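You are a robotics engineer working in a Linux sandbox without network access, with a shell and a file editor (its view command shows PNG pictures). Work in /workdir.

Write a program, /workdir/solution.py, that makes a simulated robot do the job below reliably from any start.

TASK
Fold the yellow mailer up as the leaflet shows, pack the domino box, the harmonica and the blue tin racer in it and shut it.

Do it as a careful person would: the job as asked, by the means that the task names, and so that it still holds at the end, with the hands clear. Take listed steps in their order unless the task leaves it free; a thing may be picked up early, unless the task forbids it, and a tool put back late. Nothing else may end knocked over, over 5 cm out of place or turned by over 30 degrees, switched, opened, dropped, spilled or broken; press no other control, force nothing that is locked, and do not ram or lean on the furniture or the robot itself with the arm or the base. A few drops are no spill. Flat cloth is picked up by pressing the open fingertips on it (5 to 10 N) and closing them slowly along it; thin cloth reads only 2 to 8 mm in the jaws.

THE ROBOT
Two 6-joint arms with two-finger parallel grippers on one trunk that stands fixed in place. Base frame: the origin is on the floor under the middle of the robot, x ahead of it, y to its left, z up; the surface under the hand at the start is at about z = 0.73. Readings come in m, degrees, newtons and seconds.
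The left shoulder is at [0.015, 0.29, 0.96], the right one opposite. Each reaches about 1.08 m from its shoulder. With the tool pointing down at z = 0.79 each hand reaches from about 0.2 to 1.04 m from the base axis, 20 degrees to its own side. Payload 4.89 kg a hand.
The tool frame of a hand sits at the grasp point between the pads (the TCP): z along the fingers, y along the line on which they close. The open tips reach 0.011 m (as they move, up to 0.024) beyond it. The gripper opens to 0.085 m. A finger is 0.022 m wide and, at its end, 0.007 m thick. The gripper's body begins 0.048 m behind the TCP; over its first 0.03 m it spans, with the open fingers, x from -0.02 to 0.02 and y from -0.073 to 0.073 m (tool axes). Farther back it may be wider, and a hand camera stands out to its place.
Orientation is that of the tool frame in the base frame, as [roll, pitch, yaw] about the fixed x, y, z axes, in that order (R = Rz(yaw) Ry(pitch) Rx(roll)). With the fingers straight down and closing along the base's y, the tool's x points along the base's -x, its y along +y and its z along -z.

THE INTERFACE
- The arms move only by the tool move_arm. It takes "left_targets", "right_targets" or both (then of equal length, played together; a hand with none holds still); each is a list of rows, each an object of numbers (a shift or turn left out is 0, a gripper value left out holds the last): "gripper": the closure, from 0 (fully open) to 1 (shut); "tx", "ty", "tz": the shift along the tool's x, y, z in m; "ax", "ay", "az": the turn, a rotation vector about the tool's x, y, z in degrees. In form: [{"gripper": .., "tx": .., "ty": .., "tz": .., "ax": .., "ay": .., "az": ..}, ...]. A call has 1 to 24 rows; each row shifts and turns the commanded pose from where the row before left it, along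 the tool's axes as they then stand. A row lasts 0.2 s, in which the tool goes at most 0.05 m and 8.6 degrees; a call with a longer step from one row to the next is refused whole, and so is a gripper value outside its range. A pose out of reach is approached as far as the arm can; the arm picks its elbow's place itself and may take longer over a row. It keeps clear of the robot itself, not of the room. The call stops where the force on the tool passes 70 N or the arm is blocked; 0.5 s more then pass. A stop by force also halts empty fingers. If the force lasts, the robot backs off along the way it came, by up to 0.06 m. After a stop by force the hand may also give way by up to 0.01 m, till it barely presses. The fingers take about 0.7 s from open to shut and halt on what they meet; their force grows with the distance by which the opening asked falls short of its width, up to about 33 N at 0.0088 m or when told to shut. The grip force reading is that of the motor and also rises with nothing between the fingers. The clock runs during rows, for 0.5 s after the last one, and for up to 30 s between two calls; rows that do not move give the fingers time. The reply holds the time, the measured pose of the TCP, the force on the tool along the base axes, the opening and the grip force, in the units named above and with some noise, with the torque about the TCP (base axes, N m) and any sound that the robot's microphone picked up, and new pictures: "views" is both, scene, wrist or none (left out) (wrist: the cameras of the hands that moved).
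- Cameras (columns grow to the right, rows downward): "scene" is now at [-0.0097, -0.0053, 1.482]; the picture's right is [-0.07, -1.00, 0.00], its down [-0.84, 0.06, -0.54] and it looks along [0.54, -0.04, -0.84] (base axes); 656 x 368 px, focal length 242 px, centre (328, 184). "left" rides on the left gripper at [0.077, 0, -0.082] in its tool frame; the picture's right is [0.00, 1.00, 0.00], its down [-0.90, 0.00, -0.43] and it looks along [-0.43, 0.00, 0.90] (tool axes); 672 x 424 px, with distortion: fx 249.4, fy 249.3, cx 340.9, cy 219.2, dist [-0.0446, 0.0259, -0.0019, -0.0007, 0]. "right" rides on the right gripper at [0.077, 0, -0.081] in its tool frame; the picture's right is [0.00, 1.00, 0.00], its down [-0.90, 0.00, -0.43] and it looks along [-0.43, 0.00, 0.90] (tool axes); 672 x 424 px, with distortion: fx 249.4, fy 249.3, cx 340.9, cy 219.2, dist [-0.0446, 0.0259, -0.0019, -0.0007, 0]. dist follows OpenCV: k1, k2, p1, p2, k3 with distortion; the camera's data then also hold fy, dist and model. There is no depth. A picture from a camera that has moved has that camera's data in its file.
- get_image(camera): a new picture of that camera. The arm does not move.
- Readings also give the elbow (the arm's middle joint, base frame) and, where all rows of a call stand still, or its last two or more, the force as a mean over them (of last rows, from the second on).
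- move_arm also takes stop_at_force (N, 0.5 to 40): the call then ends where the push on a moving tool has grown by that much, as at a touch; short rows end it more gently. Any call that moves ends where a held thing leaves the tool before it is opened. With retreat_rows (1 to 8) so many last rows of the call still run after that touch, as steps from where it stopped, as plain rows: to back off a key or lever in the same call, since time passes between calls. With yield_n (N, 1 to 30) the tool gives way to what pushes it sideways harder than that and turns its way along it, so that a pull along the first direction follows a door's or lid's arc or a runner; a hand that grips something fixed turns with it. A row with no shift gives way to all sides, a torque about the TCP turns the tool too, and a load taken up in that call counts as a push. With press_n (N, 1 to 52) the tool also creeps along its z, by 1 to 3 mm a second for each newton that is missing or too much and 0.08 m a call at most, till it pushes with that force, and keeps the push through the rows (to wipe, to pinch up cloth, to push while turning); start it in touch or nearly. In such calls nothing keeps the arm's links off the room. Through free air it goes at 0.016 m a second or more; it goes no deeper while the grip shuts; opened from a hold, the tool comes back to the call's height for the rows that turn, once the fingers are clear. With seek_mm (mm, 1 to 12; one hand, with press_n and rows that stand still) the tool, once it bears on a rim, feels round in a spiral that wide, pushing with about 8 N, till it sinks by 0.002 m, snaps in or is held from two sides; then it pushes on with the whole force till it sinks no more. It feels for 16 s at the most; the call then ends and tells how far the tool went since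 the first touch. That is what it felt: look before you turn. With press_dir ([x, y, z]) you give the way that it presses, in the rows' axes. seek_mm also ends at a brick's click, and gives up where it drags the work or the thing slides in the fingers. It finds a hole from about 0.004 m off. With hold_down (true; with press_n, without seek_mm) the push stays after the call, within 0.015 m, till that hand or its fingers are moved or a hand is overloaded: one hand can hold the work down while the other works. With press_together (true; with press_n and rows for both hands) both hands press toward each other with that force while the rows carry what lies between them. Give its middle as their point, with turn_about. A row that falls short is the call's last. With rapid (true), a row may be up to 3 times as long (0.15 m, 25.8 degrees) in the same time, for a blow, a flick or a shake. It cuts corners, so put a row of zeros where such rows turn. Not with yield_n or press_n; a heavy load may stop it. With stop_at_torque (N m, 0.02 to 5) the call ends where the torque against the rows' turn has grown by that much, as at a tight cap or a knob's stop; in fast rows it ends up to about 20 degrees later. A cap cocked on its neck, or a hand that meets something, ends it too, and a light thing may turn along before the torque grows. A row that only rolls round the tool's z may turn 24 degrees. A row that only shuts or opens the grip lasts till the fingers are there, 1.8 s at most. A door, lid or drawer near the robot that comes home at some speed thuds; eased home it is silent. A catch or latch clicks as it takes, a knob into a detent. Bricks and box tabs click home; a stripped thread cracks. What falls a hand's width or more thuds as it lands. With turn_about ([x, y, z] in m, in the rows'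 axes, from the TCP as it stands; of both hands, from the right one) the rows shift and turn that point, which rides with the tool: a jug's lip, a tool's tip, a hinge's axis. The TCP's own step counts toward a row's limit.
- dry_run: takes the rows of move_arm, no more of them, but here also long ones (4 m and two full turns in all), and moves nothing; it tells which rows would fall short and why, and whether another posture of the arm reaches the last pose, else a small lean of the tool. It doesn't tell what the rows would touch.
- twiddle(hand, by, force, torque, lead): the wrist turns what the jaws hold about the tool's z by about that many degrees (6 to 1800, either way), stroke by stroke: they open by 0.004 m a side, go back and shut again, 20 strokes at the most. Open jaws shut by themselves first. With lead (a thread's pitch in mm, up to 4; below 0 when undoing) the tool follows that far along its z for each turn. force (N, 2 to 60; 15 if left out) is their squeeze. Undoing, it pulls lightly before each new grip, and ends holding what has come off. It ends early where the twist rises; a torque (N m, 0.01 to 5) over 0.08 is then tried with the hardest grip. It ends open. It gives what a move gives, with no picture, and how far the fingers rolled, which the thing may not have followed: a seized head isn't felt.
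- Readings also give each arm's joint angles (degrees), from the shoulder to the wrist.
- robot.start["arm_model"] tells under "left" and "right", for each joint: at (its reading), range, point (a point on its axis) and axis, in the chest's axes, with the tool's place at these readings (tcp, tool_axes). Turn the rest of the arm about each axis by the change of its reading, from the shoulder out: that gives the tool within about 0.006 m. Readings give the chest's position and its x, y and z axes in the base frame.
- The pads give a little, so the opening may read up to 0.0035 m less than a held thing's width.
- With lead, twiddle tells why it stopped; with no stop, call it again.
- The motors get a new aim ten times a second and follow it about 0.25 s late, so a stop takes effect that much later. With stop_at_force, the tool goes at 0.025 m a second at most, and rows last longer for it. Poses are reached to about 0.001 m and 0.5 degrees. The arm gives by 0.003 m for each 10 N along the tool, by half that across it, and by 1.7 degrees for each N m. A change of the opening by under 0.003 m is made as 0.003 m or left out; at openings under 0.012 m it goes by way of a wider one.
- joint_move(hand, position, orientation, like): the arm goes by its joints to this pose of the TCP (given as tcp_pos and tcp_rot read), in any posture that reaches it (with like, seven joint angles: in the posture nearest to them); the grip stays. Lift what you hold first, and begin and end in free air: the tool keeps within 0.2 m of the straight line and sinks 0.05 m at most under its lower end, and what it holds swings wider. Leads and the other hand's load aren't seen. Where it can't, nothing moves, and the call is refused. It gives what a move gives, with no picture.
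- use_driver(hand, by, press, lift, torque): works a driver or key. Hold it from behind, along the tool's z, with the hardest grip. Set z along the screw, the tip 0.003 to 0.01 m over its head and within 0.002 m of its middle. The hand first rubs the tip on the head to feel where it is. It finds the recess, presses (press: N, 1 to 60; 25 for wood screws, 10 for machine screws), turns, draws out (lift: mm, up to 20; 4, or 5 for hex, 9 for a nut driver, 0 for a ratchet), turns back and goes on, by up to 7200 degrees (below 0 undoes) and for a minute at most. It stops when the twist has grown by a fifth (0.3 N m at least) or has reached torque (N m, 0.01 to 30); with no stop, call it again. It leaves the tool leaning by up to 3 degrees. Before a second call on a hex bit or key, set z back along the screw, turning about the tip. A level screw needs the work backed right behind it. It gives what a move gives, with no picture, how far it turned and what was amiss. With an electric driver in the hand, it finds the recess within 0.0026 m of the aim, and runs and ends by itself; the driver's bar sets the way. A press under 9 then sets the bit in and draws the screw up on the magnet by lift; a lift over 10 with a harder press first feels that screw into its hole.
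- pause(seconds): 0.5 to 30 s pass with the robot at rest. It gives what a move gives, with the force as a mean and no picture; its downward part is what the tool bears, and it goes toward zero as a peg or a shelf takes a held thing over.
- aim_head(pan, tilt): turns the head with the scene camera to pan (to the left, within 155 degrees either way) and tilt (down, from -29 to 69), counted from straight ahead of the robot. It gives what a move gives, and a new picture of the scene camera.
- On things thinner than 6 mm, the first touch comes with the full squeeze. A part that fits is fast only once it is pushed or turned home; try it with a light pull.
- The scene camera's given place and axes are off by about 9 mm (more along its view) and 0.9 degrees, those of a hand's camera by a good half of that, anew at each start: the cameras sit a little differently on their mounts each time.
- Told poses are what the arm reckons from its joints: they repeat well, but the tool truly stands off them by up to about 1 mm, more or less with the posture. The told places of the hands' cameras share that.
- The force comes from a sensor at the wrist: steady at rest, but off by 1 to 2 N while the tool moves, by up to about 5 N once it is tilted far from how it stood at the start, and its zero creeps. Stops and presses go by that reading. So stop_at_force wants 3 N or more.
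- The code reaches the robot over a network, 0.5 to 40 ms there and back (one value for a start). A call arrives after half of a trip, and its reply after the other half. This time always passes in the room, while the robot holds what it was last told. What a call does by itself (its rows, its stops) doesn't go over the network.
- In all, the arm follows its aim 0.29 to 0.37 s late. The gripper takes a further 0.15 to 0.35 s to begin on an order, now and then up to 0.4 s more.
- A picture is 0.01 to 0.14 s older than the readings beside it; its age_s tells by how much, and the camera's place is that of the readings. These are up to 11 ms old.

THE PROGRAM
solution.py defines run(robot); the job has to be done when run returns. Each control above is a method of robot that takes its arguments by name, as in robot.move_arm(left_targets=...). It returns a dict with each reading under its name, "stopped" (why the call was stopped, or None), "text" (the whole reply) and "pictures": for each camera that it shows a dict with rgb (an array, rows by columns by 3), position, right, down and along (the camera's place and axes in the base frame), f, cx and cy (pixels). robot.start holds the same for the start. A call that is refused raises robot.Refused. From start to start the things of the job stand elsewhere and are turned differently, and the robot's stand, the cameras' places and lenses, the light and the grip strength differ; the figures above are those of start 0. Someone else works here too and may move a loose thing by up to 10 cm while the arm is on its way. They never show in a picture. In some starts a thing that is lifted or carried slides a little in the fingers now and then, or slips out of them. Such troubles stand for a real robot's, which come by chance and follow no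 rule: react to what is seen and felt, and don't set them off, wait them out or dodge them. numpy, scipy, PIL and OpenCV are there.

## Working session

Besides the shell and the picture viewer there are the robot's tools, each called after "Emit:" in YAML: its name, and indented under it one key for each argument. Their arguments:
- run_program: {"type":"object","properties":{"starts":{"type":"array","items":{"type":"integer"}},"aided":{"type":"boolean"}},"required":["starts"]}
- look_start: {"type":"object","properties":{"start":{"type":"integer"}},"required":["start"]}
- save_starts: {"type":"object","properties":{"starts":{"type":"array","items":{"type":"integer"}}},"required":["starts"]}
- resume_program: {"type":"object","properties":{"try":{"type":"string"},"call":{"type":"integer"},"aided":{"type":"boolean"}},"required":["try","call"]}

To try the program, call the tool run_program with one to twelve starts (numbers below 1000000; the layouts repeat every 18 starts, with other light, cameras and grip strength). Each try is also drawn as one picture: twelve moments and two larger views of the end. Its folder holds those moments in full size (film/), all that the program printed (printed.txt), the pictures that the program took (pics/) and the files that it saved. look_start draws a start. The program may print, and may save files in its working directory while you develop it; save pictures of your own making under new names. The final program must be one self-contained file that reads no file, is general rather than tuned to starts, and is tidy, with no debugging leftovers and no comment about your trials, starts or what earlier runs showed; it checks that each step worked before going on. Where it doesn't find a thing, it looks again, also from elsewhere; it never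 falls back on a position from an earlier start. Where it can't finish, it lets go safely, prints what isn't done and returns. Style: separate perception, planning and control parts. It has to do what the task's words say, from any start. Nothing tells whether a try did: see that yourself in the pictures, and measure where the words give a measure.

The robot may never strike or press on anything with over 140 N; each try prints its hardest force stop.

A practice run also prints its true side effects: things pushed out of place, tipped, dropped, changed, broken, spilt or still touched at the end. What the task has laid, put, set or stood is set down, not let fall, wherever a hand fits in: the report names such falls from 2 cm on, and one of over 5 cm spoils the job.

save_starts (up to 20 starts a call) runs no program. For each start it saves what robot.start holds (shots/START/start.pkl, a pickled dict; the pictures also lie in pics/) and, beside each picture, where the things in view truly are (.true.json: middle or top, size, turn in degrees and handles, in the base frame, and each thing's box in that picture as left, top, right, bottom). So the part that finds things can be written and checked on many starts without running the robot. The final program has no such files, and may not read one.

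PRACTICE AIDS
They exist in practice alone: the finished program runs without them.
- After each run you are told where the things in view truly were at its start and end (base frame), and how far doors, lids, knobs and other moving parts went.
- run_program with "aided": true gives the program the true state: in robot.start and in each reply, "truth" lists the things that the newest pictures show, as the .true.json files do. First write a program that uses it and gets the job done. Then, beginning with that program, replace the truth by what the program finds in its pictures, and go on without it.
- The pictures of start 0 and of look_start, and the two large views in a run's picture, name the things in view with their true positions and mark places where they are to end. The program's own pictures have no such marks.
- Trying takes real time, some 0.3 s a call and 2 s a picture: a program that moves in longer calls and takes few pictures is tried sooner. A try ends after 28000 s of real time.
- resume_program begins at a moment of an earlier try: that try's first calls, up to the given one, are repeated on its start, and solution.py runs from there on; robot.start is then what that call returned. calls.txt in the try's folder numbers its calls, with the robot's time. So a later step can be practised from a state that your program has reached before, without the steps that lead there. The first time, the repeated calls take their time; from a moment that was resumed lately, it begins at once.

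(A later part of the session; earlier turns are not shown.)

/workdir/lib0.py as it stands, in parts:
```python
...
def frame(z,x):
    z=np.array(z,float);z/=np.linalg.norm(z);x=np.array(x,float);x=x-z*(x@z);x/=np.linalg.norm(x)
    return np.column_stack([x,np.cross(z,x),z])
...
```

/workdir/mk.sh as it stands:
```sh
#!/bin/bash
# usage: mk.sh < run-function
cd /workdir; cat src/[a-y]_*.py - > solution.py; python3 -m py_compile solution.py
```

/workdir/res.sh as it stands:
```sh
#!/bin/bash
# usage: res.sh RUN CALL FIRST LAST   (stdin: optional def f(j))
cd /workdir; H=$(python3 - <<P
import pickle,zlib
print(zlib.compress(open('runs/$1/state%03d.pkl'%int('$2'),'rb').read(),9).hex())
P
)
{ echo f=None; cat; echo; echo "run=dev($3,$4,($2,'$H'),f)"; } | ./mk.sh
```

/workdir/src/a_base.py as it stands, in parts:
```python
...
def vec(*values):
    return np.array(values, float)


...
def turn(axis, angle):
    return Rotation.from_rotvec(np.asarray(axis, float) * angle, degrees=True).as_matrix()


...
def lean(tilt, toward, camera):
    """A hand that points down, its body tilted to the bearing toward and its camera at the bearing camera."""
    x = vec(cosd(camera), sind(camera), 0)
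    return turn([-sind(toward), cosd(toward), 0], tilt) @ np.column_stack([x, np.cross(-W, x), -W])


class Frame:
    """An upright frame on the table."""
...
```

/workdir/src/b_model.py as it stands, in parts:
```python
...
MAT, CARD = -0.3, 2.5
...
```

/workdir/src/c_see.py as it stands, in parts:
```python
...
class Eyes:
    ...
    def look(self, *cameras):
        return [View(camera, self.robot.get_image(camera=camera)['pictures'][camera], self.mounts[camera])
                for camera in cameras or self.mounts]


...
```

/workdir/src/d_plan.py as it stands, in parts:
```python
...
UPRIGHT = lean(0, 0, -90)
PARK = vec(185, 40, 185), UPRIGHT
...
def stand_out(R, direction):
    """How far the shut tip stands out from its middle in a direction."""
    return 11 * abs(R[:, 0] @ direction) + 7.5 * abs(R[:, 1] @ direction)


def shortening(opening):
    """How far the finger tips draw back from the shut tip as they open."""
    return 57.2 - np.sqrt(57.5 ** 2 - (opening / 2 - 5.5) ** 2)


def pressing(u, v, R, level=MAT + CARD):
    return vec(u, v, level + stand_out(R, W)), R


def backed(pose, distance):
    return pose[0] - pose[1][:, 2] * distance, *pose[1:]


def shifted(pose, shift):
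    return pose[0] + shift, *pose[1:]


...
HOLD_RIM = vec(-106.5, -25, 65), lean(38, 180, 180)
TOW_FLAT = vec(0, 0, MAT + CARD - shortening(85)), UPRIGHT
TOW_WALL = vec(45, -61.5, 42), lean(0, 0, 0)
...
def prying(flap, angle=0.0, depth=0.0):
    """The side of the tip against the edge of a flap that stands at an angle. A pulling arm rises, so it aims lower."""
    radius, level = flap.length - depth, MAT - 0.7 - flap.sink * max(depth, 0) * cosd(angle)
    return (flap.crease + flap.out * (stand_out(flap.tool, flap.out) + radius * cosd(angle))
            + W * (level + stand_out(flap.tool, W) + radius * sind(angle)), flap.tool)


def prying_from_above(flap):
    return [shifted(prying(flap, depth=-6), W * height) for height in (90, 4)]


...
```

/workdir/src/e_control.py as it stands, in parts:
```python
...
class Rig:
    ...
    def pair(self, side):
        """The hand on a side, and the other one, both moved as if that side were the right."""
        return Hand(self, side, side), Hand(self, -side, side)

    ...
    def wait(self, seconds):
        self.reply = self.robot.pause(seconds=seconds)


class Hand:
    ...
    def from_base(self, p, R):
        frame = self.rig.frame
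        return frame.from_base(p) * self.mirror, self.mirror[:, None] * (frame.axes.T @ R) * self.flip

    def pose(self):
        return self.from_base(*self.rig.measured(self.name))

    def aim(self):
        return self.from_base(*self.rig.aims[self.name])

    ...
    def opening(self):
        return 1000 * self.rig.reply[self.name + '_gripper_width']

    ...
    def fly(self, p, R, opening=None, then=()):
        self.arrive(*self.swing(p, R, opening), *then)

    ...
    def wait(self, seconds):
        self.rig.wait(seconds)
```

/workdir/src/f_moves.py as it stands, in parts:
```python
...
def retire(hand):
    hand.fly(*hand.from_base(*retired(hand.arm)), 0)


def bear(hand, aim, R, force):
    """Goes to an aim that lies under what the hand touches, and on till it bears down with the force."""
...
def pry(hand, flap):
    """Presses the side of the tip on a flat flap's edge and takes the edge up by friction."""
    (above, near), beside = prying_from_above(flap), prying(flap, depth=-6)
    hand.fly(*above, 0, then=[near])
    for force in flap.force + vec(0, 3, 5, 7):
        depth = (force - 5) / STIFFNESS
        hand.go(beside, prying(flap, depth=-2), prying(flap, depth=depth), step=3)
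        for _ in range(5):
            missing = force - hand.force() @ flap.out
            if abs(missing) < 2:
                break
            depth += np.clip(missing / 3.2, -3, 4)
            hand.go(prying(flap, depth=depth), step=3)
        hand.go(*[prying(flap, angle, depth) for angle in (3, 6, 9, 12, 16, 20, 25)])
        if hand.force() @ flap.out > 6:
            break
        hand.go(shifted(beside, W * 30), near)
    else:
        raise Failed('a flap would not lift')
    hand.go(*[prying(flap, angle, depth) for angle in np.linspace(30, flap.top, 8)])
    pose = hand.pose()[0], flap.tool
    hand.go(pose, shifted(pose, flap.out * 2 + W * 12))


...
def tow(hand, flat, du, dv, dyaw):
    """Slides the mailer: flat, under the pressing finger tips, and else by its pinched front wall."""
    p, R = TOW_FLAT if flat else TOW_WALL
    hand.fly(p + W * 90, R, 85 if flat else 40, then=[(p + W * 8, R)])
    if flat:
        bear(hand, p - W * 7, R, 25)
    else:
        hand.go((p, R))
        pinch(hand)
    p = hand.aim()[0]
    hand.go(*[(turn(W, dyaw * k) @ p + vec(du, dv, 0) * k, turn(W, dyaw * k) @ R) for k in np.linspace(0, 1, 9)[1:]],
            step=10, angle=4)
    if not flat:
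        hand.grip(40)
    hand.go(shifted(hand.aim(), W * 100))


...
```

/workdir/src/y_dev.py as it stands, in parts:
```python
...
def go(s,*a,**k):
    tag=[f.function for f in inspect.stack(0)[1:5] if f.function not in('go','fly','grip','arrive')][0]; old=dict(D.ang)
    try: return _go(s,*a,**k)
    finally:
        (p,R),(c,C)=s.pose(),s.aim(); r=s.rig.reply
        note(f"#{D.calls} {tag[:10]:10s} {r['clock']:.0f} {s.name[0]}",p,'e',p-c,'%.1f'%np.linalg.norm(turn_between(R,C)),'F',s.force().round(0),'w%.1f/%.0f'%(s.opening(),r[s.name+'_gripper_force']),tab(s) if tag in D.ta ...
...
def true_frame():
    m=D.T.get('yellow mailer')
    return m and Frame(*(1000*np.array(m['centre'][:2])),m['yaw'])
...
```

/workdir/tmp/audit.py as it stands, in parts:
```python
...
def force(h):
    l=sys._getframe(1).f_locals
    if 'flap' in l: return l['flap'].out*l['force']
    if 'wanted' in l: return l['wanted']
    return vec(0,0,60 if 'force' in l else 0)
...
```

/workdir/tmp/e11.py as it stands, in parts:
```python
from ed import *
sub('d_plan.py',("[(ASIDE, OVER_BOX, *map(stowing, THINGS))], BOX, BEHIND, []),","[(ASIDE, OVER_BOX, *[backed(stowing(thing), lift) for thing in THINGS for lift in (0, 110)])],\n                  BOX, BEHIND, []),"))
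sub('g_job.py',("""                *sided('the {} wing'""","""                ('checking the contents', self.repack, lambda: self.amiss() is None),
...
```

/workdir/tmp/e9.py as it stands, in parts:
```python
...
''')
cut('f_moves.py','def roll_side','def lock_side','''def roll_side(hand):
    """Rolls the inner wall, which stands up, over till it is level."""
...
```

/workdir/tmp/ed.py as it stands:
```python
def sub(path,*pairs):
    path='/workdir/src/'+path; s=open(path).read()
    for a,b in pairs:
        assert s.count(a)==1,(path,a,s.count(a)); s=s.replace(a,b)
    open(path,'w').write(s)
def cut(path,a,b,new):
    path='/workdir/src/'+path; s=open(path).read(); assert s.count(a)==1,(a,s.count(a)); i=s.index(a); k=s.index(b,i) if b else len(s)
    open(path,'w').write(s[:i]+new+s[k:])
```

```bash
cd /workdir; sed -n '/step 1 the front/,$p' runs/056_start57/log.txt | grep -vE "wait_at|withdraw|retire|^=-" | cut -c1-150 | head -70
```

```text
== step 1 the front wall #15
#17 tow        39 l [-0.1 -0.  -3.5] e [-0.1 -0.  -0.5] 0.3 F [0. 0. 0.] w85.2/0   
#18 bear       41 l [ -0.1   0.2 -10. ] e [-0.1  0.2  8. ] 0.5 F [-0. -5. 23.] w85.5/1 tab 241.6,0.9  
   >> move_arm stopped in row 8 (left hand): the force on the tool passed its limit at 70 N (the readings are from after the stop)
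#19 tow        44 l [-21.9  11.4 -10.2] e [0. 0. 0.] 0.0 F [-0.  0.  3.] w86.1/2  stopped in row 8 (left hand): the force on the tool passed its limit
FAILED #19 the front wall the left hand was stopped: stopped in row 8 (left hand): the force on the tool passed its limit at 70 N (the readings are fr
== #28 front_is_up at 444,188,-102 moved 15.1 err [-0.4 -1. ] 0.3 bare 0 cpu 0.3 front=-0/0
#31 tow        64 l [ 0.8  0.2 -3.3] e [ 0.8  0.2 -0.3] 0.4 F [-1. -0.  1.] w85.2/0   
#32 bear       66 l [  0.7   0.4 -10. ] e [0.7 0.4 8. ] 0.3 F [ 1. -6. 22.] w85.5/1 tab 241.6,1.5  
   >> move_arm stopped in row 5 (left hand): the force on the tool passed its limit at 70 N (the readings are from after the stop)
#33 tow        67 l [ 0.5  3.9 -9.9] e [0. 0. 0.] 0.0 F [-0.  1.  2.] w85.5/0  stopped in row 5 (left hand): the force on the tool passed its limit a 
FAILED #33 the front wall the left hand was stopped: stopped in row 5 (left hand): the force on the tool passed its limit at 70 N (the readings are fr
== #42 front_is_up at 447,187,-102 moved 3.2 err [-0.4 -1. ] 0.3 bare 0 cpu 0.2 front=1/0
#43 hold       84 r [  2.4 102.7  99.3] e [-1.   0.5 -0.5] 0.4 F [1. 0. 2.] w0.0/34   
#44 feel       89 r [30.7 45.  15.1] e [ 0.7  0.  -0.6] 0.4 F [ 0. -0.  0.] w0.0/34   
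#45 hold       91 r [31.2 44.8  6.5] e [ 1.2  4.  12.3] 0.1 F [-5.  3. 28.] w0.0/34   
#46 hold       92 r [31.2 44.8  6.4] e [ 2.6  6.6 17.3] 0.5 F [-1.  7. 39.] w0.0/34   
#47 hold       93 r [31.2 44.8  6.4] e [ 3.1  8.1 19.2] 0.6 F [-1.  9. 43.] w0.0/34   
#48 hold       94 r [31.2 44.7  6.3] e [ 3.4  9.  19.9] 0.6 F [-1. 10. 44.] w0.0/34   
#51 pry        96 l [  29.7 -144.7    3.5] e [-0.3 -1.2  0.5] 0.3 F [ 0. -0. -0.] w0.0/34   
   >> move_arm stopped in row 4 (left hand): the force on the tool passed its limit at 70 N (the readings are from after the stop)
#52 pry        98 l [  29.8 -142.9    0.4] e [0. 0. 0.] 0.0 F [-0.  0.  0.] w0.0/34  stopped in row 4 (left hand): the force on the tool passed its li
FAILED #52 the front wall the left hand was stopped: stopped in row 4 (left hand): the force on the tool passed its limit at 70 N (the readings are fr
== #61 front_is_up at 447,187,-102 moved 0.8 err [-0.5 -1.2] 0.3 bare 0 cpu 0.2 front=0/0
#62 hold       116 r [  3.2 102.6  98.9] e [-0.1  0.4 -0.9] 0.4 F [1. 1. 1.] w0.0/34   
#63 feel       121 r [28.5 44.8 14.9] e [-1.5 -0.2 -0.8] 0.2 F [-0.  0. -0.] w0.0/34   
#64 hold       123 r [28.3 44.7  6.7] e [-1.7  3.9 12.6] 0.2 F [-5.  3. 28.] w0.0/34   
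#65 hold       124 r [28.3 44.7  6.6] e [-0.1  6.5 17.5] 0.5 F [-3.  7. 38.] w0.0/33   
#66 hold       125 r [28.4 44.6  6.6] e [ 0.7  7.9 19.6] 0.6 F [-2.  8. 42.] w0.0/34   
#67 hold       126 r [28.3 44.6  6.6] e [ 1.4  9.  20.5] 0.9 F [ 0. 10. 44.] w0.0/34   
#70 pry        129 l [  29.6 -145.     4. ] e [-0.4 -1.5  1. ] 0.3 F [0. 1. 0.] w0.0/35   
   >> move_arm stopped in row 4 (left hand): the force on the tool passed its limit at 70 N (the readings are from after the stop)
#71 pry        130 l [  29.7 -142.6    0.4] e [0. 0. 0.] 0.0 F [ 0. -0.  0.] w0.0/35  stopped in row 4 (left hand): the force on the tool passed its l
FAILED #71 the front wall the left hand was stopped: stopped in row 4 (left hand): the force on the tool passed its limit at 70 N (the readings are fr
== #80 front_is_up at 447,187,-102 moved 1.0 err [-0.6 -0.6] 0.3 bare 0 cpu 0.2 front=-0/0
#81 hold       148 r [  3.1 101.4  99.9] e [-0.2 -0.8  0.1] 0.3 F [ 1. -0.  1.] w0.0/34   
#82 feel       153 r [29.6 44.5 15.1] e [-0.4 -0.5 -0.6] 0.1 F [-0.  0.  0.] w0.0/34   
#83 hold       155 r [29.6 44.5  6.5] e [-0.4  3.6 12.3] 0.2 F [-6.  2. 29.] w0.0/34   
#84 hold       156 r [29.5 44.4  6.5] e [ 1.4  6.7 17.1] 0.8 F [-3.  7. 38.] w0.0/33   
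#85 hold       157 r [29.5 44.4  6.5] e [ 2.4  8.1 19.2] 1.0 F [-0.  8. 42.] w0.0/34   
#86 hold       158 r [29.5 44.3  6.5] e [ 2.5  9.2 20.3] 1.2 F [ 2. 13. 43.] w0.0/35   
#89 pry        162 l [  30.1 -142.8    2.4] e [ 0.1  0.7 -0.6] 0.2 F [-0.  0. -0.] w0.0/35   
   >> move_arm stopped in row 6 (left hand): the force on the tool passed its limit at 70 N (the readings are from after the stop)
#90 pry        164 l [  30.4 -142.3    2.7] e [0. 0. 0.] 0.0 F [ 0. -7. -1.] w0.0/35  stopped in row 6 (left hand): the force on the tool passed its l
FAILED #90 the front wall the left hand was stopped: stopped in row 6 (left hand): the force on the tool passed its limit at 70 N (the readings are fr
   >> move_arm stopped in row 1 (left hand): the force on the tool passed its limit at 70 N (the readings are from after the stop)
== #98 front_is_up at 447,188,-102 moved 0.5 err [-1.2 -0.5] 0.3 bare 0 cpu 0.2 front=0/0
#99 hold       180 r [  3.3 102.9  99.1] e [-0.   0.8 -0.7] 0.3 F [1. 0. 2.] w0.0/34   
#100 feel       185 r [29.2 43.8 15.1] e [-0.8 -1.2 -0.6] 0.3 F [-0.  0. -1.] w0.0/34   
#101 hold       187 r [29.3 43.9  6.5] e [-0.7  3.1 12.4] 0.3 F [-5.  4. 28.] w0.0/34   
#102 hold       188 r [29.2 43.8  6.5] e [ 0.7  5.5 17.5] 0.6 F [-2.  7. 38.] w0.0/34   
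#103 hold       189 r [29.3 43.9  6.4] e [ 1.3  7.1 19.6] 0.8 F [-2.  9. 42.] w0.0/33   
#104 hold       190 r [29.2 43.8  6.4] e [ 2.   8.1 20.6] 1.0 F [ 1.  9. 43.] w0.0/34   
#107 pry        193 l [  28.1 -145.1    5.1] e [-1.9 -1.6  2.1] 0.4 F [-1. -0. -0.] w0.0/35   
   >> move_arm stopped in row 6 (left hand): the force on the tool passed its limit at 70 N (the readings are from after the stop)
#108 pry        195 l [  30.4 -141.9    0.4] e [0. 0. 0.] 0.0 F [1. 0. 0.] w0.0/35  stopped in row 6 (left hand): the force on the tool passed its lim
FAILED #108 the front wall the left hand was stopped: stopped in row 6 (left hand): the force on the tool passed its limit at 70 N (the readings are f
== #117 front_is_up at 447,188,-102 moved 0.7 err [-1.2 -0.6] 0.3 bare 0 cpu 0.2 front=-0/0
```

```bash
cd /workdir; sed -n '/step 8 /,$p' runs/056_start65/log.txt | grep -vE "wait_at|withdraw|retire" | cut -c1-150 | head -50; cat src/c_things.py
```

```text
== step 8 packing the harmonica #247
#249 travel     517 r [  1.   45.  151.7] e [ 1.  -0.   1.7] 0.3 F [0. 0. 0.] w60.0/0   
=- #251 see harmo right r90 none
=- #255 see domin scene r200 none
=- #255 see domin scene r480 [367.2 116.4   8. ] -13 s0.78 err [-1.2  0.7]
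=- #255 see racer scene r200 [393.9 195.    8. ] -13 s0.59 err [ 3.1 -6.3]
=- #255 see harmo scene r200 none
=- #255 see harmo scene r480 [ 38.  414.4   8. ] 49 s0.55 err [-399.9   48.7]
#257 travel     531 r [224.9 -11.3 183.9] e [-0.1 -1.3 -0.2] 0.4 F [ 0. -0.  0.] w54.1/0   
#258 travel     534 r [ 47.4 397.3 185.1] e [-1.  -1.9  1. ] 0.3 F [ 1. -0. -0.] w54.1/0   
=- #260 see harmo right r140 [ 42.1 430.6   8. ] 39 s0.49 err [-399.5   65.4]
#261 travel     537 r [ 49.9 414.8  92.3] e [-1.5 -1.9  2.5] 0.2 F [ 1. -0.  0.] w54.1/0   
=- #263 see harmo right r40 [ 67.2 466.1   8. ] 81 s0.59 err [-382.9  105.5]
#264 travel     541 r [ 77.1 455.8  83.2] e [-1.7 -1.4  2.4] 0.4 F [ 0. -0. -0.] w54.1/0   
=- #266 see harmo right r40 [ 53.6 463.7   0. ] 85 s0.45 err [-395.6  100.2]
#267 travel     543 r [ 60.7 447.6  82.6] e [-1.8 -1.8  1.9] 0.5 F [ 0. -1.  0.] w54.1/0   
=- #269 see harmo right r40 [ 55.7 460.8   0. ] 79 s0.47 err [-392.9   97.9]
#270 travel     545 r [ 61.8 445.8  78.5] e [-2.3 -1.7  2.5] 0.5 F [ 0. -1. -0.] w54.1/0   
#271 pick       547 r [ 61.7 445.7  78.4] e [-2.4 -1.8  2.4] 0.6 F [ 0. -0.  0.] w54.1/0   
   >> move_arm stopped in row 5 (right hand): the force on the tool changed by as much as was asked; the commanded pose now lies on the row's line, as
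#272 pick       548 r [ 61.3 447.6  67.5] e [0. 0. 0.] 0.0 F [-0.  0. -1.] w54.1/0  stopped in row 5 (right hand): the force on the tool changed by as
FAILED #272 packing the harmonica a finger came down on something
#277 travel     555 r [ 80.8 417.3 182.1] e [-0.   0.6  0.3] 0.4 F [-0.  0. -0.] w54.1/0   
=- #279 see harmo right r140 [-60.5 423.8   8. ] -23 s0.49 err [-498.1   36. ]
#280 travel     559 r [-40.1 398.5  83.9] e [-0.2  0.3 -0.5] 0.7 F [-0. -0. -0.] w54.1/0   
=- #282 see harmo right r40 [-70.4 403.2   8. ] 25 s0.45 err [-503.1   13.8]
#283 travel     562 r [-57.2 382.6  78.6] e [-0.4  0.5 -0.6] 0.5 F [ 0.  0. -0.] w54.1/0   
=- #285 see harmo right r40 none
#286 travel     565 r [-32.6 353.3 165.9] e [-0.8  0.6 -0.1] 0.5 F [-0. -0. -1.] w54.1/0   
=- #288 see harmo right r140 [-65.2 426.8   0. ] -23 s0.47 err [-503.3   38. ]
#289 travel     568 r [-40.6 399.8  84. ] e [-0.4  0.9 -0.3] 0.4 F [-0. -1. -0.] w54.1/0   
=- #291 see harmo right r40 [-71.6 402.8   8. ] 23 s0.44 err [-504.3   13.1]
#292 travel     571 r [-58.5 381.9  78.4] e [-0.4  0.3 -0.7] 0.6 F [ 0.  0. -0.] w54.1/0   
=- #294 see harmo right r40 none
#295 travel     574 r [-33.5 352.7 165.6] e [-0.4  0.4 -0.3] 0.6 F [ 0.  0. -1.] w54.1/0   
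=- #297 see harmo right r140 [-168.9  395.6    0. ] 13 s0.43 err [-597.5  -15.5]
#298 travel     578 l [-225.3  -10.2  115.8] e [-0.3 -0.2  0.8] 0.3 F [-1. -0. -0.] w0.0/20   
#299 travel     581 l [-169.   395.2   77.3] e [-0.  -0.4  1.6] 0.2 F [-0. -0. -0.] w0.0/21   
#300 pick       585 l [-169.   395.1   77.2] e [-0.  -0.4  1.5] 0.3 F [ 0. -1.  1.] w54.1/0   
   >> move_arm stopped in row 3 (left hand): the force on the tool changed by as much as was asked; the commanded pose now lies on the row's line, as 
#301 pick       586 l [-168.8  394.9   75.6] e [0. 0. 0.] 0.0 F [-0.  2. -2.] w54.1/0  stopped in row 3 (left hand): the force on the tool changed by 
FAILED #301 packing the harmonica a finger came down on something
#309 travel     600 l [-167.8  394.3  183.7] e [ 1.  -0.6  0. ] 0.3 F [ 0.  1. -2.] w54.1/0   
=- #311 see harmo left r140 none
#313 travel     606 r [225.3 -10.4 150.5] e [ 0.3 -0.4  0.5] 0.4 F [1. 0. 0.] w60.9/0   
#314 travel     608 r [  0.6  45.5 150. ] e [0.6 0.5 0. ] 0.3 F [ 1. -1.  0.] w60.9/0   
=- #316 see harmo right r90 none
=- #320 see domin scene r200 none
=- #320 see domin scene r480 [367.2 116.4   8. ] -15 s0.77 err [-1.2  0.7]
=- #320 see racer scene r200 [393.9 195.    8. ] -13 s0.60 err [ 3.1 -6.3]


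# ---------------------------------------------------------------- perception: the things to pack

BLUE, PALE, RED, DARK = range(4)

# A thing has a length, a width, a width where it is gripped, a place along U in the box and a lane that it has to stay
# in there, a height at which its marks are seen, and marks. A mark is a patch (its offset across, length, width) that
# has more of a feature than what lies on each side of it, by about the contrast given. Bare metal has a dark end,
# which tells it from white paper.
Thing = namedtuple('Thing', 'name length width grip slot lane top marks metal')
THINGS = (Thing('harmonica', 102, 28, 28, -60, (-88, -33), 17, [(PALE, 0, 100, 26, 0.13)], True),
          Thing('racer', 85, 36, 24, 59, (32, 88), 14, [(BLUE, 0, 81, 23, 0.6)], False),
          Thing('domino box', 96, 50, 50, -2, (-88, 88), 20, [(PALE, -10.5, 38, 19, 0.16), (RED, 12, 78, 11, 0.025)], False))
BOARD = 8.0


def features(rgb):
    red, green, blue = rgb.transpose(2, 0, 1)
    total = red + green + blue + 12
    return (np.clip(((blue - red) / total - 0.05) / 0.1, 0, 1), -np.sqrt(np.ptp(rgb, axis=2) / total + 0.01),
            np.clip((red - green) / total, 0, 1), -np.log(total))


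def square(count, step):
    span = np.arange(-count, count + 1) * step
    return np.stack(np.meshgrid(span, span, 0, indexing='ij'), -1)[:, :, 0]


def likeness(images, thing, yaw, step):
    """For each place, how well all sides of a thing's marks stand out if it lies there at a yaw: up to about 1."""
    def patch(u, v, length, width):
        inside = np.clip(0.5 - np.maximum(abs(along - u) - length / 2, abs(across - v) - width / 2) / step, 0, 1)
        return np.float32(inside / inside.sum())

    def contrast(feature, usual, inner, outer):
        return np.tanh(cv2.matchTemplate(images[feature], patch(*inner) - patch(*outer), cv2.TM_CCORR) / usual)

    along, across, _ = np.moveaxis(square(int(62 / step), step) @ turn(W, yaw), -1, 0)
    sides, shade = [], [1]
    for feature, v, length, width, usual in thing.marks:
        for end in (-1, 1):
            half, tip = end * length / 4, end * length / 2
            sides += [contrast(feature, usual, (half, v, length / 2, width), (half, v + flank, length / 2, 6))
                      for flank in (-width / 2 - 4, width / 2 + 4)]
            sides.append(contrast(feature, usual, (tip - 8 * end, v, 16, width), (tip + 4 * end, v, 6, width)))
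    if thing.metal:
        shade = [np.maximum(*[contrast(DARK, 0.4, (tip, 0, 9, thing.width), (tip, flank, 9, 6)) for flank in (-21, 21)])
                 for tip in (-46, 46)]
    return (np.min(sides, 0) + np.mean(sides, 0)) / 2 - 0.6 * np.clip(0.3 - np.max(shade, 0), 0, 0.5)


def spot(view, thing, centre, radius, step, yaws, allowed=None):
    """The best match of a thing that lies at the centre's height within a radius of it: its frame and its score."""
    rim = int(62 / step)
    places = centre + square(int(radius / step) + rim, step)
    pixels = view.project(places + W * thing.top).astype(np.float32)
    images = features(cv2.remap(view.rgb, pixels, None, cv2.INTER_LINEAR, borderMode=cv2.BORDER_REPLICATE))
    places, pixels = places[rim:-rim, rim:-rim], pixels[rim:-rim, rim:-rim]
    scores = np.array([likeness(images, thing, yaw, step) for yaw in yaws])
    scores *= view.shows(pixels, 10) & (True if allowed is None else allowed(places))
    best, *at = np.unravel_index(scores.argmax(), scores.shape)
    x, y, z = places[tuple(at)]
    return Frame(x, y, yaws[best], z), scores.max()


def find_thing(view, thing, centre, radius, allowed=None):
    """The frame of a thing within a radius of a centre, or None."""
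    coarse = spot(view, thing, centre, radius, 4 if radius > 150 else 3, np.arange(0, 360, 10), allowed)[0]
    place, score = spot(view, thing, coarse.origin, 7, 1, coarse.yaw + np.arange(-8, 8.1, 2))
    return place if score > 0.42 else None


def place_by_end(view, thing, place, way):
    """A thing's frame from where yellow card begins beyond the end that points a way; metal mirrors the lid at the other."""
    along, steps = place.axes[:, 0] * np.sign(place.axes[:, 0] @ way), np.arange(-20, 21)
    beyond = sample(view.yellow, view.project(place.origin + W * thing.top + along * (thing.length / 2 + steps[:, None]))) > 0.5
    if along @ way < 0.7 or beyond[0] or not beyond.any():
        return place
    x, y, z = place.origin + along * (steps[beyond.argmax()] - 1.5)
    return Frame(x, y, place.yaw, z)


def corners(thing, place, margin=0.0):
    return place.to_base([((thing.length / 2 + margin) * u, (thing.width / 2 + margin) * v, 0) for u in (-1, 1) for v in (-1, 1)])


def ground(view, thing, place):
    """A thing's frame at the height of what it lies on, which is the mat if it is green all round and else the board."""
    green = sample(np.float32(view.green), view.project(corners(thing, place, 5))).mean()
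    top, height = place.origin + W * thing.top, TABLE + (0 if green > 0.4 else BOARD)
    x, y, _ = top + (view.position - top) * (height + thing.top - top[2]) / (view.position - top)[2]
    return Frame(x, y, place.yaw, height)
```

```bash
cd /workdir; ls runs/056_start57 runs/056_start57/film runs/056_start57/pics | head -70; sed -n '17,20p;50,53p;88,92p' runs/056_start57/calls.txt | cut -c1-400
```

```text
runs/056_start57:
calls.txt
film
film.png
log.txt
look004.pkl
look008.pkl
look012.pkl
look015.pkl
look028.pkl
look042.pkl
look050.pkl
look061.pkl
look069.pkl
look080.pkl
look088.pkl
look098.pkl
look106.pkl
look117.pkl
pics
printed.txt
solution.py
state000.pkl
state015.pkl

runs/056_start57/film:
00_0s.png
01_6s.png
02_31s.png
03_52s.png
04_67s.png
05_79s.png
06_104s.png
07_121s.png
08_141s.png
09_158s.png
10_190s.png
11_208s.png

runs/056_start57/pics:
000_left.json
000_left.png
000_right.json
000_right.png
000_scene.json
000_scene.png
004_scene.json
004_scene.png
005_scene.json
005_scene.png
009_left.json
009_left.png
010_right.json
010_right.png
014_left.json
014_left.png
015_right.json
015_right.png
019_scene.json
019_scene.png
033_scene.json
033_scene.png
034_left.json
034_left.png
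035_right.json
035_right.png
051_scene.json
051_scene.png
052_left.json
052_left.png
17 39.2 s move_arm
18 41.1 s move_arm
19 43.5 s move_arm
20 44.4 s move_arm
50 93.6 s get_image
51 96.5 s move_arm
52 97.7 s move_arm
53 98.6 s move_arm
88 158.0 s get_image
89 162.1 s move_arm
90 163.8 s move_arm
91 164.5 s move_arm
92 165.4 s move_arm
```

View /workdir/runs/056_start57/film.png

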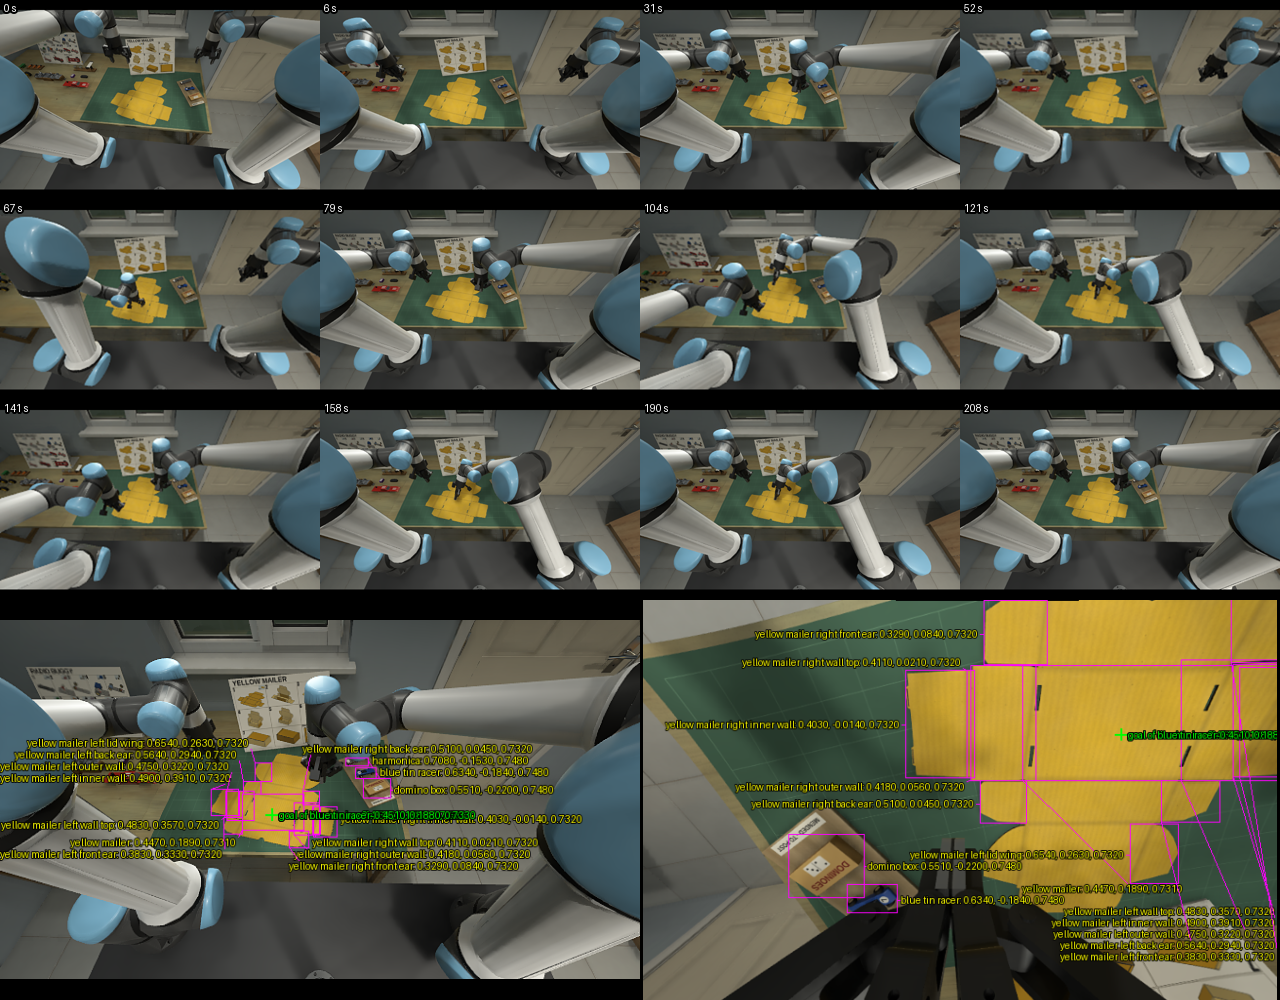

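```bash
cd /workdir; cp runs/056_start57/state015.pkl runs/056_start57/state051.pkl; ./res.sh 056_start57 51 99 99 <<'E'
def f(j):
    j.rig.frame=Frame(447,187,-102); h=j.rig.pair(-1)[0]
    def show(t):
        r=j.rig.reply; print(t,h.pose()[0],np.array(r['left_contact_force']),np.array(r['left_torque']),r['left_joint angles'],r['stopped'] and r['stopped'][:40])
    show('start')
    for k in range(2): j.rig.wait(0.5); show('wait')
    p,R=h.aim()
    for w in (2,1,0.5,0,-0.5,-1,-1.5):
        try: h.go((vec(p[0],p[1],w),R),step=3)
        except Failed as e: pass
        show(w)
    for dv in (1,2,3,4):
        try: h.go((vec(p[0],p[1]+dv,-1),R),step=3)
        except Failed as e: pass
        show(('v',dv))
    print(j.rig.reply['text'])
E
```

```text
(no output)
```

Emit:
resume_program:
  try: "056_start57"
  call: 51
  aided: true

```text
start 57: the program ran to its end; ended at 108 s after 13 calls; force stops 3, the hardest at 70 N; side effects: toy box is still touched; picture: runs/057_start57/film.png
truly, at the start (base frame, m): yellow mailer middle [0.439, 0.201, 0.731], turned -104.0 degrees; domino box middle [0.551, -0.22, 0.748], turned -64.0 degrees; yellow mailer inside top [0.443, 0.2, 0.733], turned -104.0 degrees; harmonica middle [0.708, -0.153, 0.748], turned -63.0 degrees; blue tin racer middle [0.634, -0.184, 0.748], turned -73.0 degrees; posting board middle [0.616, -0.192, 0.734], turned -67.0 degrees; yellow mailer left back ear middle [0.559, 0.303, 0.731], turned to 0.0 degrees (shut 90.0, open 0.0); yellow mailer left outer wall middle [0.471, 0.333, 0.731], turned to 0.0 degrees (shut 90.0, open 0.0); yellow mailer left wall top middle [0.48, 0.368, 0.731], turned to 0.0 degrees (shut 90.0, open 0.0); yellow mailer back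 wall middle [0.531, 0.179, 0.731], turned to -0.0 degrees (shut 90.0, open 0.0); yellow mailer left lid wing middle [0.648, 0.27, 0.731], turned to 0.0 degrees (shut 90.0, open 0.0); yellow mailer left inner wall middle [0.488, 0.402, 0.731], turned to 0.0 degrees (shut 90.0, open 0.0); yellow mailer lid middle [0.62, 0.157, 0.731], turned to -0.0 degrees (shut 90.0, open 0.0); yellow mailer left front ear middle [0.379, 0.347, 0.731], turned to -0.0 degrees (shut 90.0, open 0.0); yellow mailer front wall middle [0.348, 0.223, 0.731], turned to 0.0 degrees (shut 90.0, open 0.0); yellow mailer right lid wing middle [0.594, 0.044, 0.731], turned to 0.0 degrees (shut 90.0, open 0.0)
truly, at the end (base frame, m): yellow mailer middle [0.446, 0.189, 0.731], turned -102.0 degrees; domino box middle [0.551, -0.22, 0.748], turned -64.0 degrees; yellow mailer inside top [0.45, 0.188, 0.733], turned -102.0 degrees; harmonica middle [0.708, -0.153, 0.748], turned -63.0 degrees; blue tin racer middle [0.634, -0.184, 0.748], turned -73.0 degrees; yellow mailer back wall middle [0.538, 0.169, 0.731], turned to 0.0 degrees (shut 90.0, open 0.0); yellow mailer front wall middle [0.354, 0.208, 0.732], turned to 0.2 degrees (shut 90.0, open 0.0); yellow mailer left front ear middle [0.382, 0.333, 0.732], turned to 0.0 degrees (shut 90.0, open 0.0); yellow mailer left back ear middle [0.563, 0.294, 0.732], turned to 0.0 degrees (shut 90.0, open 0.0); yellow mailer left outer wall middle [0.474, 0.322, 0.732], turned to 0.2 degrees (shut 90.0, open 0.0); yellow mailer lid middle [0.628, 0.149, 0.731], turned to -0.0 degrees (shut 90.0, open 0.0); yellow mailer right back ear middle [0.51, 0.044, 0.732], turned to 0.3 degrees (shut 90.0, open 0.0); yellow mailer left wall top middle [0.482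, 0.357, 0.732], turned to -0.1 degrees (shut 90.0, open 0.0); yellow mailer left lid wing middle [0.653, 0.263, 0.731], turned to 0.0 degrees (shut 90.0, open 0.0); yellow mailer right front ear middle [0.328, 0.083, 0.732], turned to 0.1 degrees (shut 90.0, open 0.0); yellow mailer right outer wall middle [0.417, 0.056, 0.731], turned to 0.0 degrees (shut 90.0, open 0.0)
truly, parts that move: yellow mailer left back ear turns from 90 (shut) to 0 (open) degrees: 0 at the start, 0 to 0 on the way, 0 at the end; yellow mailer left outer wall turns from 90 (shut) to 0 (open) degrees: 0 at the start, 0 to 0.3 on the way, 0.2 at the end; yellow mailer left wall top turns from 90 (shut) to 0 (open) degrees: 0 at the start, -0.1 to 0 on the way, -0.1 at the end; yellow mailer back wall turns from 90 (shut) to 0 (open) degrees: -0 at the start, -0 to -0 on the way, 0 at the end; yellow mailer left lid wing turns from 90 (shut) to 0 (open) degrees: 0 at the start, 0 to 0 on the way, 0 at the end; yellow mailer left inner wall turns from 90 (shut) to 0 (open) degrees: 0 at the start, 0 to 0 on the way, -0 at the end; yellow mailer lid turns from 90 (shut) to 0 (open) degrees: -0 at the start, -0 to -0 on the way, -0 at the end; yellow mailer left front ear turns from 90 (shut) to 0 (open) degrees: -0 at the start, -0 to -0 on the way, 0 at the end
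55.1, 164.9, 89.8, -4.2] None
wait [  31.5 -145.1    3.6] [-0.5 -0.2 -0.8] [ 0.  -0.1  0. ] [8.1, 10.0, 0.0, 155.1, 164.9, 89.8, -4.2] None
wait [  31.5 -145.1    3.6] [-0.7 -0.3 -0.9] [ 0.  -0.1  0. ] [8.1, 10.0, 0.0, 155.1, 164.9, 89.8, -4.2] None
2 [  31.  -144.6    2. ] [-0.3  0.3 -0.7] [-0.1 -0.1  0. ] [8.1, 10.6, 0.0, 155.0, 165.4, 89.8, -4.1] None
1 [  31.8 -145.     1.3] [-0.1  0.1 -1. ] [-0. -0.  0.] [7.9, 10.7, 0.0, 155.2, 165.7, 89.8, -4.3] None
0.5 [  31.8 -145.     1.3] [-0.1  0.5 -0.8] [-0.1 -0.   0. ] [8.0, 10.7, 0.0, 155.2, 165.7, 89.8, -4.3] None
0 [  31.5 -144.4    0.4] [0.5 0.5 0.9] [ 0.  -0.1  0. ] [8.0, 11.1, 0.0, 155.2, 166.1, 89.8, -4.2] None
-0.5 [  31.4 -144.5    0.4] [ 0.5 -0.1  0.8] [ 0.1 -0.1  0. ] [8.0, 11.0, 0.0, 155.2, 166.1, 89.8, -4.2] None
-1 [  31.4 -144.5    0.4] [1.  0.5 0.8] [-0.  -0.1  0. ] [8.0, 11.0, 0.0, 155.2, 166.1, 89.8, -4.2] None
-1.5 [  31.4 -144.5    0.3] [0.3 1.2 4.8] [ 0.  -0.1  0. ] [8.1, 11.1, 0.0, 155.2, 166.3, 89.8, -4.1] None
('v', 1) [  31.4 -144.5    0.4] [-2.   1.4  5.9] [-0. -0.  0.] [8.1, 11.1, 0.0, 155.1, 166.0, 89.8, -4.2] None
('v', 2) [  31.6 -143.1    0.4] [-2.8  1.2  7.4] [-0.  -0.1  0. ] [8.0, 11.2, 0.0, 154.9, 165.9, 89.8, -4.2] None
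('v', 3) [  31.5 -141.3    1.2] [ 1.2 -0.8  0.5] [0.1 0.1 0. ] [8.0, 11.0, 0.0, 154.7, 165.6, 89.8, -4.2] None
('v', 4) [  31.5 -140.8    0.8] [-0.2 -0.2  0.3] [ 0.  -0.1 -0. ] [8.1, 11.2, 0.0, 154.6, 165.7, 89.8, -4.2] stopped in row 1 (left hand): the force 
clock: 108.4
left_tcp_pos: [0.3159, 0.2472, 0.7548]
left_tcp_rot: [-179.8, 0.0, 167.8]
left_contact_force: [-0.2, -0.2, 0.3]
left_torque: [0.02, -0.07, -0.01]
left_gripper_width: 0.0
left_gripper_force: 34.7
left_joint angles: [8.1, 11.2, 0.0, 154.6, 165.7, 89.8, -4.2]
left_elbow: [0.14, 0.402, 1.377]
right_tcp_pos: [0.5074, 0.1999, 0.7571]
right_tcp_rot: [153.9, 24.4, -88.0]
right_contact_force: [2.0, 1.6, 4.2]
right_torque: [-0.26, 0.05, 0.1]
right_gripper_width: 0.0
right_gripper_force: 33.9
right_joint angles: [33.8, 54.4, 0.0, 71.7, 113.8, 56.8, -67.6]
right_elbow: [0.344, -0.2219, 1.207]
left joints allow a turn about the tool's z of: [170.0, -180.0]
chest position: [-0.0004, -0.0001, 0.9601]
chest axes: [[1.0, 0.0001, 0.0004], [-0.0001, 1.0, 0.0002], [-0.0004, -0.0002, 1.0]]
head pan, tilt: [0.0, 54.9]
stops so far: 3, the hardest at 70 N
stopped in row 1 (left hand): the force on the tool passed its limit at 70 N (the readings are from after the stop); the commanded pose is now the measured one
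```

```bash
cd /workdir; ./res.sh 056_start57 15 99 99 <<'E'
def f(j):
    h,o=j.rig.pair(-1); retire(o)
    def tow2(force,tilt,opening,step,du,dv,dyaw):
        R=lean(tilt,90,-90); p=vec(0,0,MAT+CARD+stand_out(R,W)*(tilt>0))+R[:,2]*shortening(opening)
        h.fly(p+W*40,R,opening,then=[(p+W*6,R)])
        bear(h,p-W*force/4,R,force+2); F0=h.force(); p=h.aim()[0]; st=''
        try: h.go(*[(turn(W,dyaw*k)@p+vec(du,dv,0)*k,turn(W,dyaw*k)@R) for k in np.linspace(0,1,9)[1:]],step=step,angle=4)
        except Failed as e: st='STOP'
        F1=h.force(); w=h.opening()
        try: h.go(shifted(h.aim(),W*60))
        except Failed: st+='S2'
        h.fly(*PARK); j.eyes.look('scene'); t=true_frame(); f0=j.rig.frame; j.rig.frame=t
        print(force,tilt,opening,step,(du,dv,dyaw),'got',f0.from_base(t.origin)[:2]*(-1,1),'%.0f'%(f0.yaw-t.yaw),F0.round(0),F1.round(0),'%.0f'%w,st)
    for cfg in ((25,0,85,10),(10,0,85,10),(10,20,85,10),(20,20,85,10),(10,0,70,10),(10,0,85,2),(6,0,85,10)):
        tow2(*cfg,-10,30,6); 
        d=j.rig.frame.from_base(vec(439,201,730)); tow2(*cfg,-d[0],d[1],j.rig.frame.yaw+104)
E
```

```text
(no output)
```

Emit:
resume_program:
  try: "056_start57"
  call: 15
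  aided: true

```text
start 57: the program ran to its end; ended at 199 s after 105 calls; force stops 1, the hardest at 70 N; side effects: none; picture: runs/058_start57/film.png
truly, at the start (base frame, m): yellow mailer middle [0.439, 0.201, 0.731], turned -104.0 degrees; domino box middle [0.551, -0.22, 0.748], turned -64.0 degrees; yellow mailer inside top [0.443, 0.2, 0.733], turned -104.0 degrees; harmonica middle [0.708, -0.153, 0.748], turned -63.0 degrees; blue tin racer middle [0.634, -0.184, 0.748], turned -73.0 degrees; posting board middle [0.616, -0.192, 0.734], turned -67.0 degrees; yellow mailer left back ear middle [0.559, 0.303, 0.731], turned to 0.0 degrees (shut 90.0, open 0.0); yellow mailer left outer wall middle [0.471, 0.333, 0.731], turned to 0.0 degrees (shut 90.0, open 0.0); yellow mailer left wall top middle [0.48, 0.368, 0.731], turned to 0.0 degrees (shut 90.0, open 0.0); yellow mailer back wall middle [0.531, 0.179, 0.731], turned to -0.0 degrees (shut 90.0, open 0.0); yellow mailer left lid wing middle [0.648, 0.27, 0.731], turned to 0.0 degrees (shut 90.0, open 0.0); yellow mailer left inner wall middle [0.488, 0.402, 0.731], turned to 0.0 degrees (shut 90.0, open 0.0); yellow mailer lid middle [0.62, 0.157, 0.731], turned to -0.0 degrees (shut 90.0, open 0.0); yellow mailer left front ear middle [0.379, 0.347, 0.731], turned to -0.0 degrees (shut 90.0, open 0.0); yellow mailer front wall middle [0.348, 0.223, 0.731], turned to 0.0 degrees (shut 90.0, open 0.0); yellow mailer right lid wing middle [0.594, 0.044, 0.731], turned to 0.0 degrees (shut 90.0, open 0.0)
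truly, at the end (base frame, m): yellow mailer middle [0.449, 0.194, 0.732], turned -109.0 degrees; domino box middle [0.551, -0.22, 0.748], turned -64.0 degrees; yellow mailer inside top [0.453, 0.192, 0.733], turned -109.0 degrees; harmonica middle [0.708, -0.153, 0.748], turned -63.0 degrees; blue tin racer middle [0.634, -0.184, 0.748], turned -73.0 degrees; yellow mailer left back ear middle [0.578, 0.285, 0.732], turned to 0.1 degrees (shut 90.0, open 0.0); yellow mailer left wall top middle [0.504, 0.357, 0.731], turned to 0.0 degrees (shut 90.0, open 0.0); yellow mailer left inner wall middle [0.515, 0.39, 0.732], turned to -0.0 degrees (shut 90.0, open 0.0); yellow mailer left outer wall middle [0.493, 0.323, 0.732], turned to -0.0 degrees (shut 90.0, open 0.0); yellow mailer left lid wing middle [0.664, 0.244, 0.732], turned to 0.0 degrees (shut 90.0, open 0.0); yellow mailer left front ear middle [0.402, 0.344, 0.732], turned to 0.1 degrees (shut 90.0, open 0.0); yellow mailer back wall middle [0.539, 0.164, 0.732], turned to 0.0 degrees (shut 90.0, open 0.0); yellow mailer lid middle [0.626, 0.134, 0.732], turned to 0.0 degrees (shut 90.0, open 0.0); yellow mailer front wall middle [0.36, 0.223, 0.732], turned to 0.3 degrees (shut 90.0, open 0.0); yellow mailer tuck flap middle [0.71, 0.106, 0.732], turned to 0.0 degrees (shut 90.0, open 0.0); yellow mailer right back ear middle [0.497, 0.043, 0.732], turned to 0.3 degrees (shut 90.0, open 0.0)
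truly, parts that move: yellow mailer left back ear turns from 90 (shut) to 0 (open) degrees: 0 at the start, 0 to 0.1 on the way, 0.1 at the end; yellow mailer left outer wall turns from 90 (shut) to 0 (open) degrees: 0 at the start, 0 to 0.1 on the way, -0 at the end; yellow mailer left wall top turns from 90 (shut) to 0 (open) degrees: 0 at the start, -0.1 to 0 on the way, 0 at the end; yellow mailer back wall turns from 90 (shut) to 0 (open) degrees: -0 at the start, -0 to -0 on the way, 0 at the end; yellow mailer left lid wing turns from 90 (shut) to 0 (open) degrees: 0 at the start, 0 to 0 on the way, 0 at the end; yellow mailer left inner wall turns from 90 (shut) to 0 (open) degrees: 0 at the start, -0.1 to 0 on the way, -0 at the end; yellow mailer lid turns from 90 (shut) to 0 (open) degrees: -0 at the start, -0 to -0 on the way, 0 at the end; yellow mailer left front ear turns from 90 (shut) to 0 (open) degrees: -0 at the start, -0 to 0.1 on the way, 0.1 at the end
The mailer is folded, packed and shut.
25 0 85 10 (-10, 30, 6) got [0.8 0.1] 0 [-2. -2. 28.] [ 0. -0.  2.] 86 STOP
25 0 85 10 (np.float64(-0.24192189559966776), np.float64(-0.9702957262759966), 0.0) got [-0.  0.] 0 [ 1. -7. 26.] [ 1. -4. 25.] 86 
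10 0 85 10 (-10, 30, 6) got [-4.1 24.7] 3 [ 0. -2. 11.] [ 0. -3.  6.] 87 
10 0 85 10 (np.float64(2.5461266462846783), np.float64(-25.87503119034022), -3.0) got [  2.1 -20.5] -2 [-1. -3. 14.] [-2.  2. 10.] 87 
10 20 85 10 (-10, 30, 6) got [-5.4 26.3] 3 [ 1. -3. 12.] [ 2. -4. 11.] 87 
10 20 85 10 (np.float64(4.353298391258676), np.float64(-31.90687689380872), -4.0) got [  3.  -23.1] -1 [-0. -3. 13.] [-1.  3.  7.] 87 
20 20 85 10 (-10, 30, 6) got [-6.1 28. ] 3 [ 1. -5. 22.] [ 2. -6. 13.] 88 
20 20 85 10 (np.float64(5.627802444399289), np.float64(-37.166219065797016), -6.0) got [  5.3 -26.4] -2 [ 1. -4. 24.] [-1.  4. 14.] 88 
10 0 70 10 (-10, 30, 6) got [-3.6 21.2] 2 [ 0. -2. 11.] [ 2. -4.  9.] 69 
10 0 70 10 (np.float64(3.2371125345583307), np.float64(-32.03936800935071), -6.0) got [  1.9 -24.1] -2 [-0. -4. 16.] [-1.  2. 11.] 70 
10 0 85 2 (-10, 30, 6) got [-4.9 23.7] 2 [ 2. -3. 10.] [ 1. -3.  7.] 87 
10 0 85 2 (np.float64(5.458517919455815), np.float64(-31.783715675216136), -6.0) got [  1.6 -21.9] -2 [ 0. -3. 10.] [-0.  4.  9.] 86 
6 0 85 10 (-10, 30, 6) got [-3.3 22.1] 3 [-0. -2.  7.] [ 0. -4.  8.] 86 
6 0 85 10 (np.float64(5.83656466318402), np.float64(-32.23250708419175), -7.0) got [  2.9 -20.4] -2 [ 1. -2.  8.] [ 1. -0. 17.] 86
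```

```bash
cd /workdir/tmp; cat > e1.py <<'E'
from ed import *
sub('d_plan.py',
("TOW_FLAT = vec(0, 0, MAT + CARD - shortening(85)), UPRIGHT","TOW_FLAT = backed(pressing(0, 0, lean(20, 90, -90)), -shortening(85))"),
("MAT - 0.7 - flap.sink","MAT + 0.2 - flap.sink"))
sub('f_moves.py',
('''    (above, near), beside = prying_from_above(flap), prying(flap, depth=-6)
    hand.fly(*above, 0, then=[near])
''','''    above, near = prying_from_above(flap)
    hand.fly(*above, 0, then=[near])
    hand.go(shifted(near, -W * 8), step=2, stop_at_force=4)
    flap = flap._replace(crease=flap.crease + W * np.clip(hand.pose()[0][2] - near[0][2] + 4.2, -0.9, 1.2))
    beside = prying(flap, depth=-6)
'''),
("bear(hand, p - W * 7, R, 25)","bear(hand, p - W * 4, R, 18)"))
E
python3 e1.py; cd ..; grep -E "^=- #15 " runs/056_start65/log.txt; cat tmp/off.py | head -30; python3 - <<'E'
import cv2
a=cv2.imread('/workdir/runs/056_start65/pics/005_scene.png'); cv2.imwrite('/workdir/tmp/v.png',cv2.resize(a[40:260,200:600],None,fx=3,fy=3,interpolation=cv2.INTER_CUBIC))
E
```

```text
=- #15 survey at 428,96,-99 moved 0.1 err [-1.  -0.6] -0.4 bare 0 cpu 0.0 
=- #15 survey at 429,96,-99 moved 0.2 err [-1.  -0.8] -0.4 bare 0 cpu 0.0 
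=- #15 see domin scene r200 none
=- #15 see domin scene r480 [329.8 152.3   8. ] -7 s0.77 err [-1.2  0.7]
=- #15 see racer scene r200 [349.  233.1   8. ] -7 s0.59 err [ 3.1 -6.3]
=- #15 see harmo scene r200 none
=- #15 see harmo scene r480 none
import sys,pickle,json,time,glob,os; sys.path.insert(0,'/workdir')
from solution import *
def lv(path,mounts):
    path=path[:-4] if path.endswith('.png') else path
    d=json.load(open(path+'.json')); d['rgb']=cv2.imread(path+'.png')[:,:,::-1]; c=path.split('_')[-1]
    return View(c,d,mounts[c])
def zm(): return {c:np.zeros(6) for c in ('scene','left','right')}
def ortho(v,frame,ur,vr,s,w):
    Uu,Vv=np.meshgrid(np.arange(ur[0],ur[1],1/s),np.arange(vr[1],vr[0],-1/s))
    px=v.project(frame.to_base(np.stack([Uu,Vv,Uu*0+w],-1))).astype(np.float32)
    return cv2.remap(v.rgb,px,None,cv2.INTER_CUBIC)
def draw(v,frame,angles,s=1):
    im=cv2.resize(np.uint8(v.rgb[:,:,::-1]),None,fx=s,fy=s,interpolation=cv2.INTER_CUBIC); sh=Shape(angles)
    n,f,px,nr=v.silhouette(frame,sh); o=v.edges(px,nr,3)
    for p,e in zip(px,o): cv2.circle(im,tuple(np.int32((p+.5)*s)),1,(0,0,255) if not abs(e)<1.5 else (255,0,0),-1)
    return im
def looks(path):
    d=pickle.load(open(path,'rb')); return d,[View(p['camera'],p,d['mounts'][p['camera']]) for p in d['pics']]
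def truth(i):
    d={}
    for f in glob.glob(f'/workdir/shots/{i}/pics/*.true.json'):
        t=json.load(open(f)); t=t['things'] if isinstance(t,dict) else t
        d.update({x['name']:x for x in t})
    return d
```

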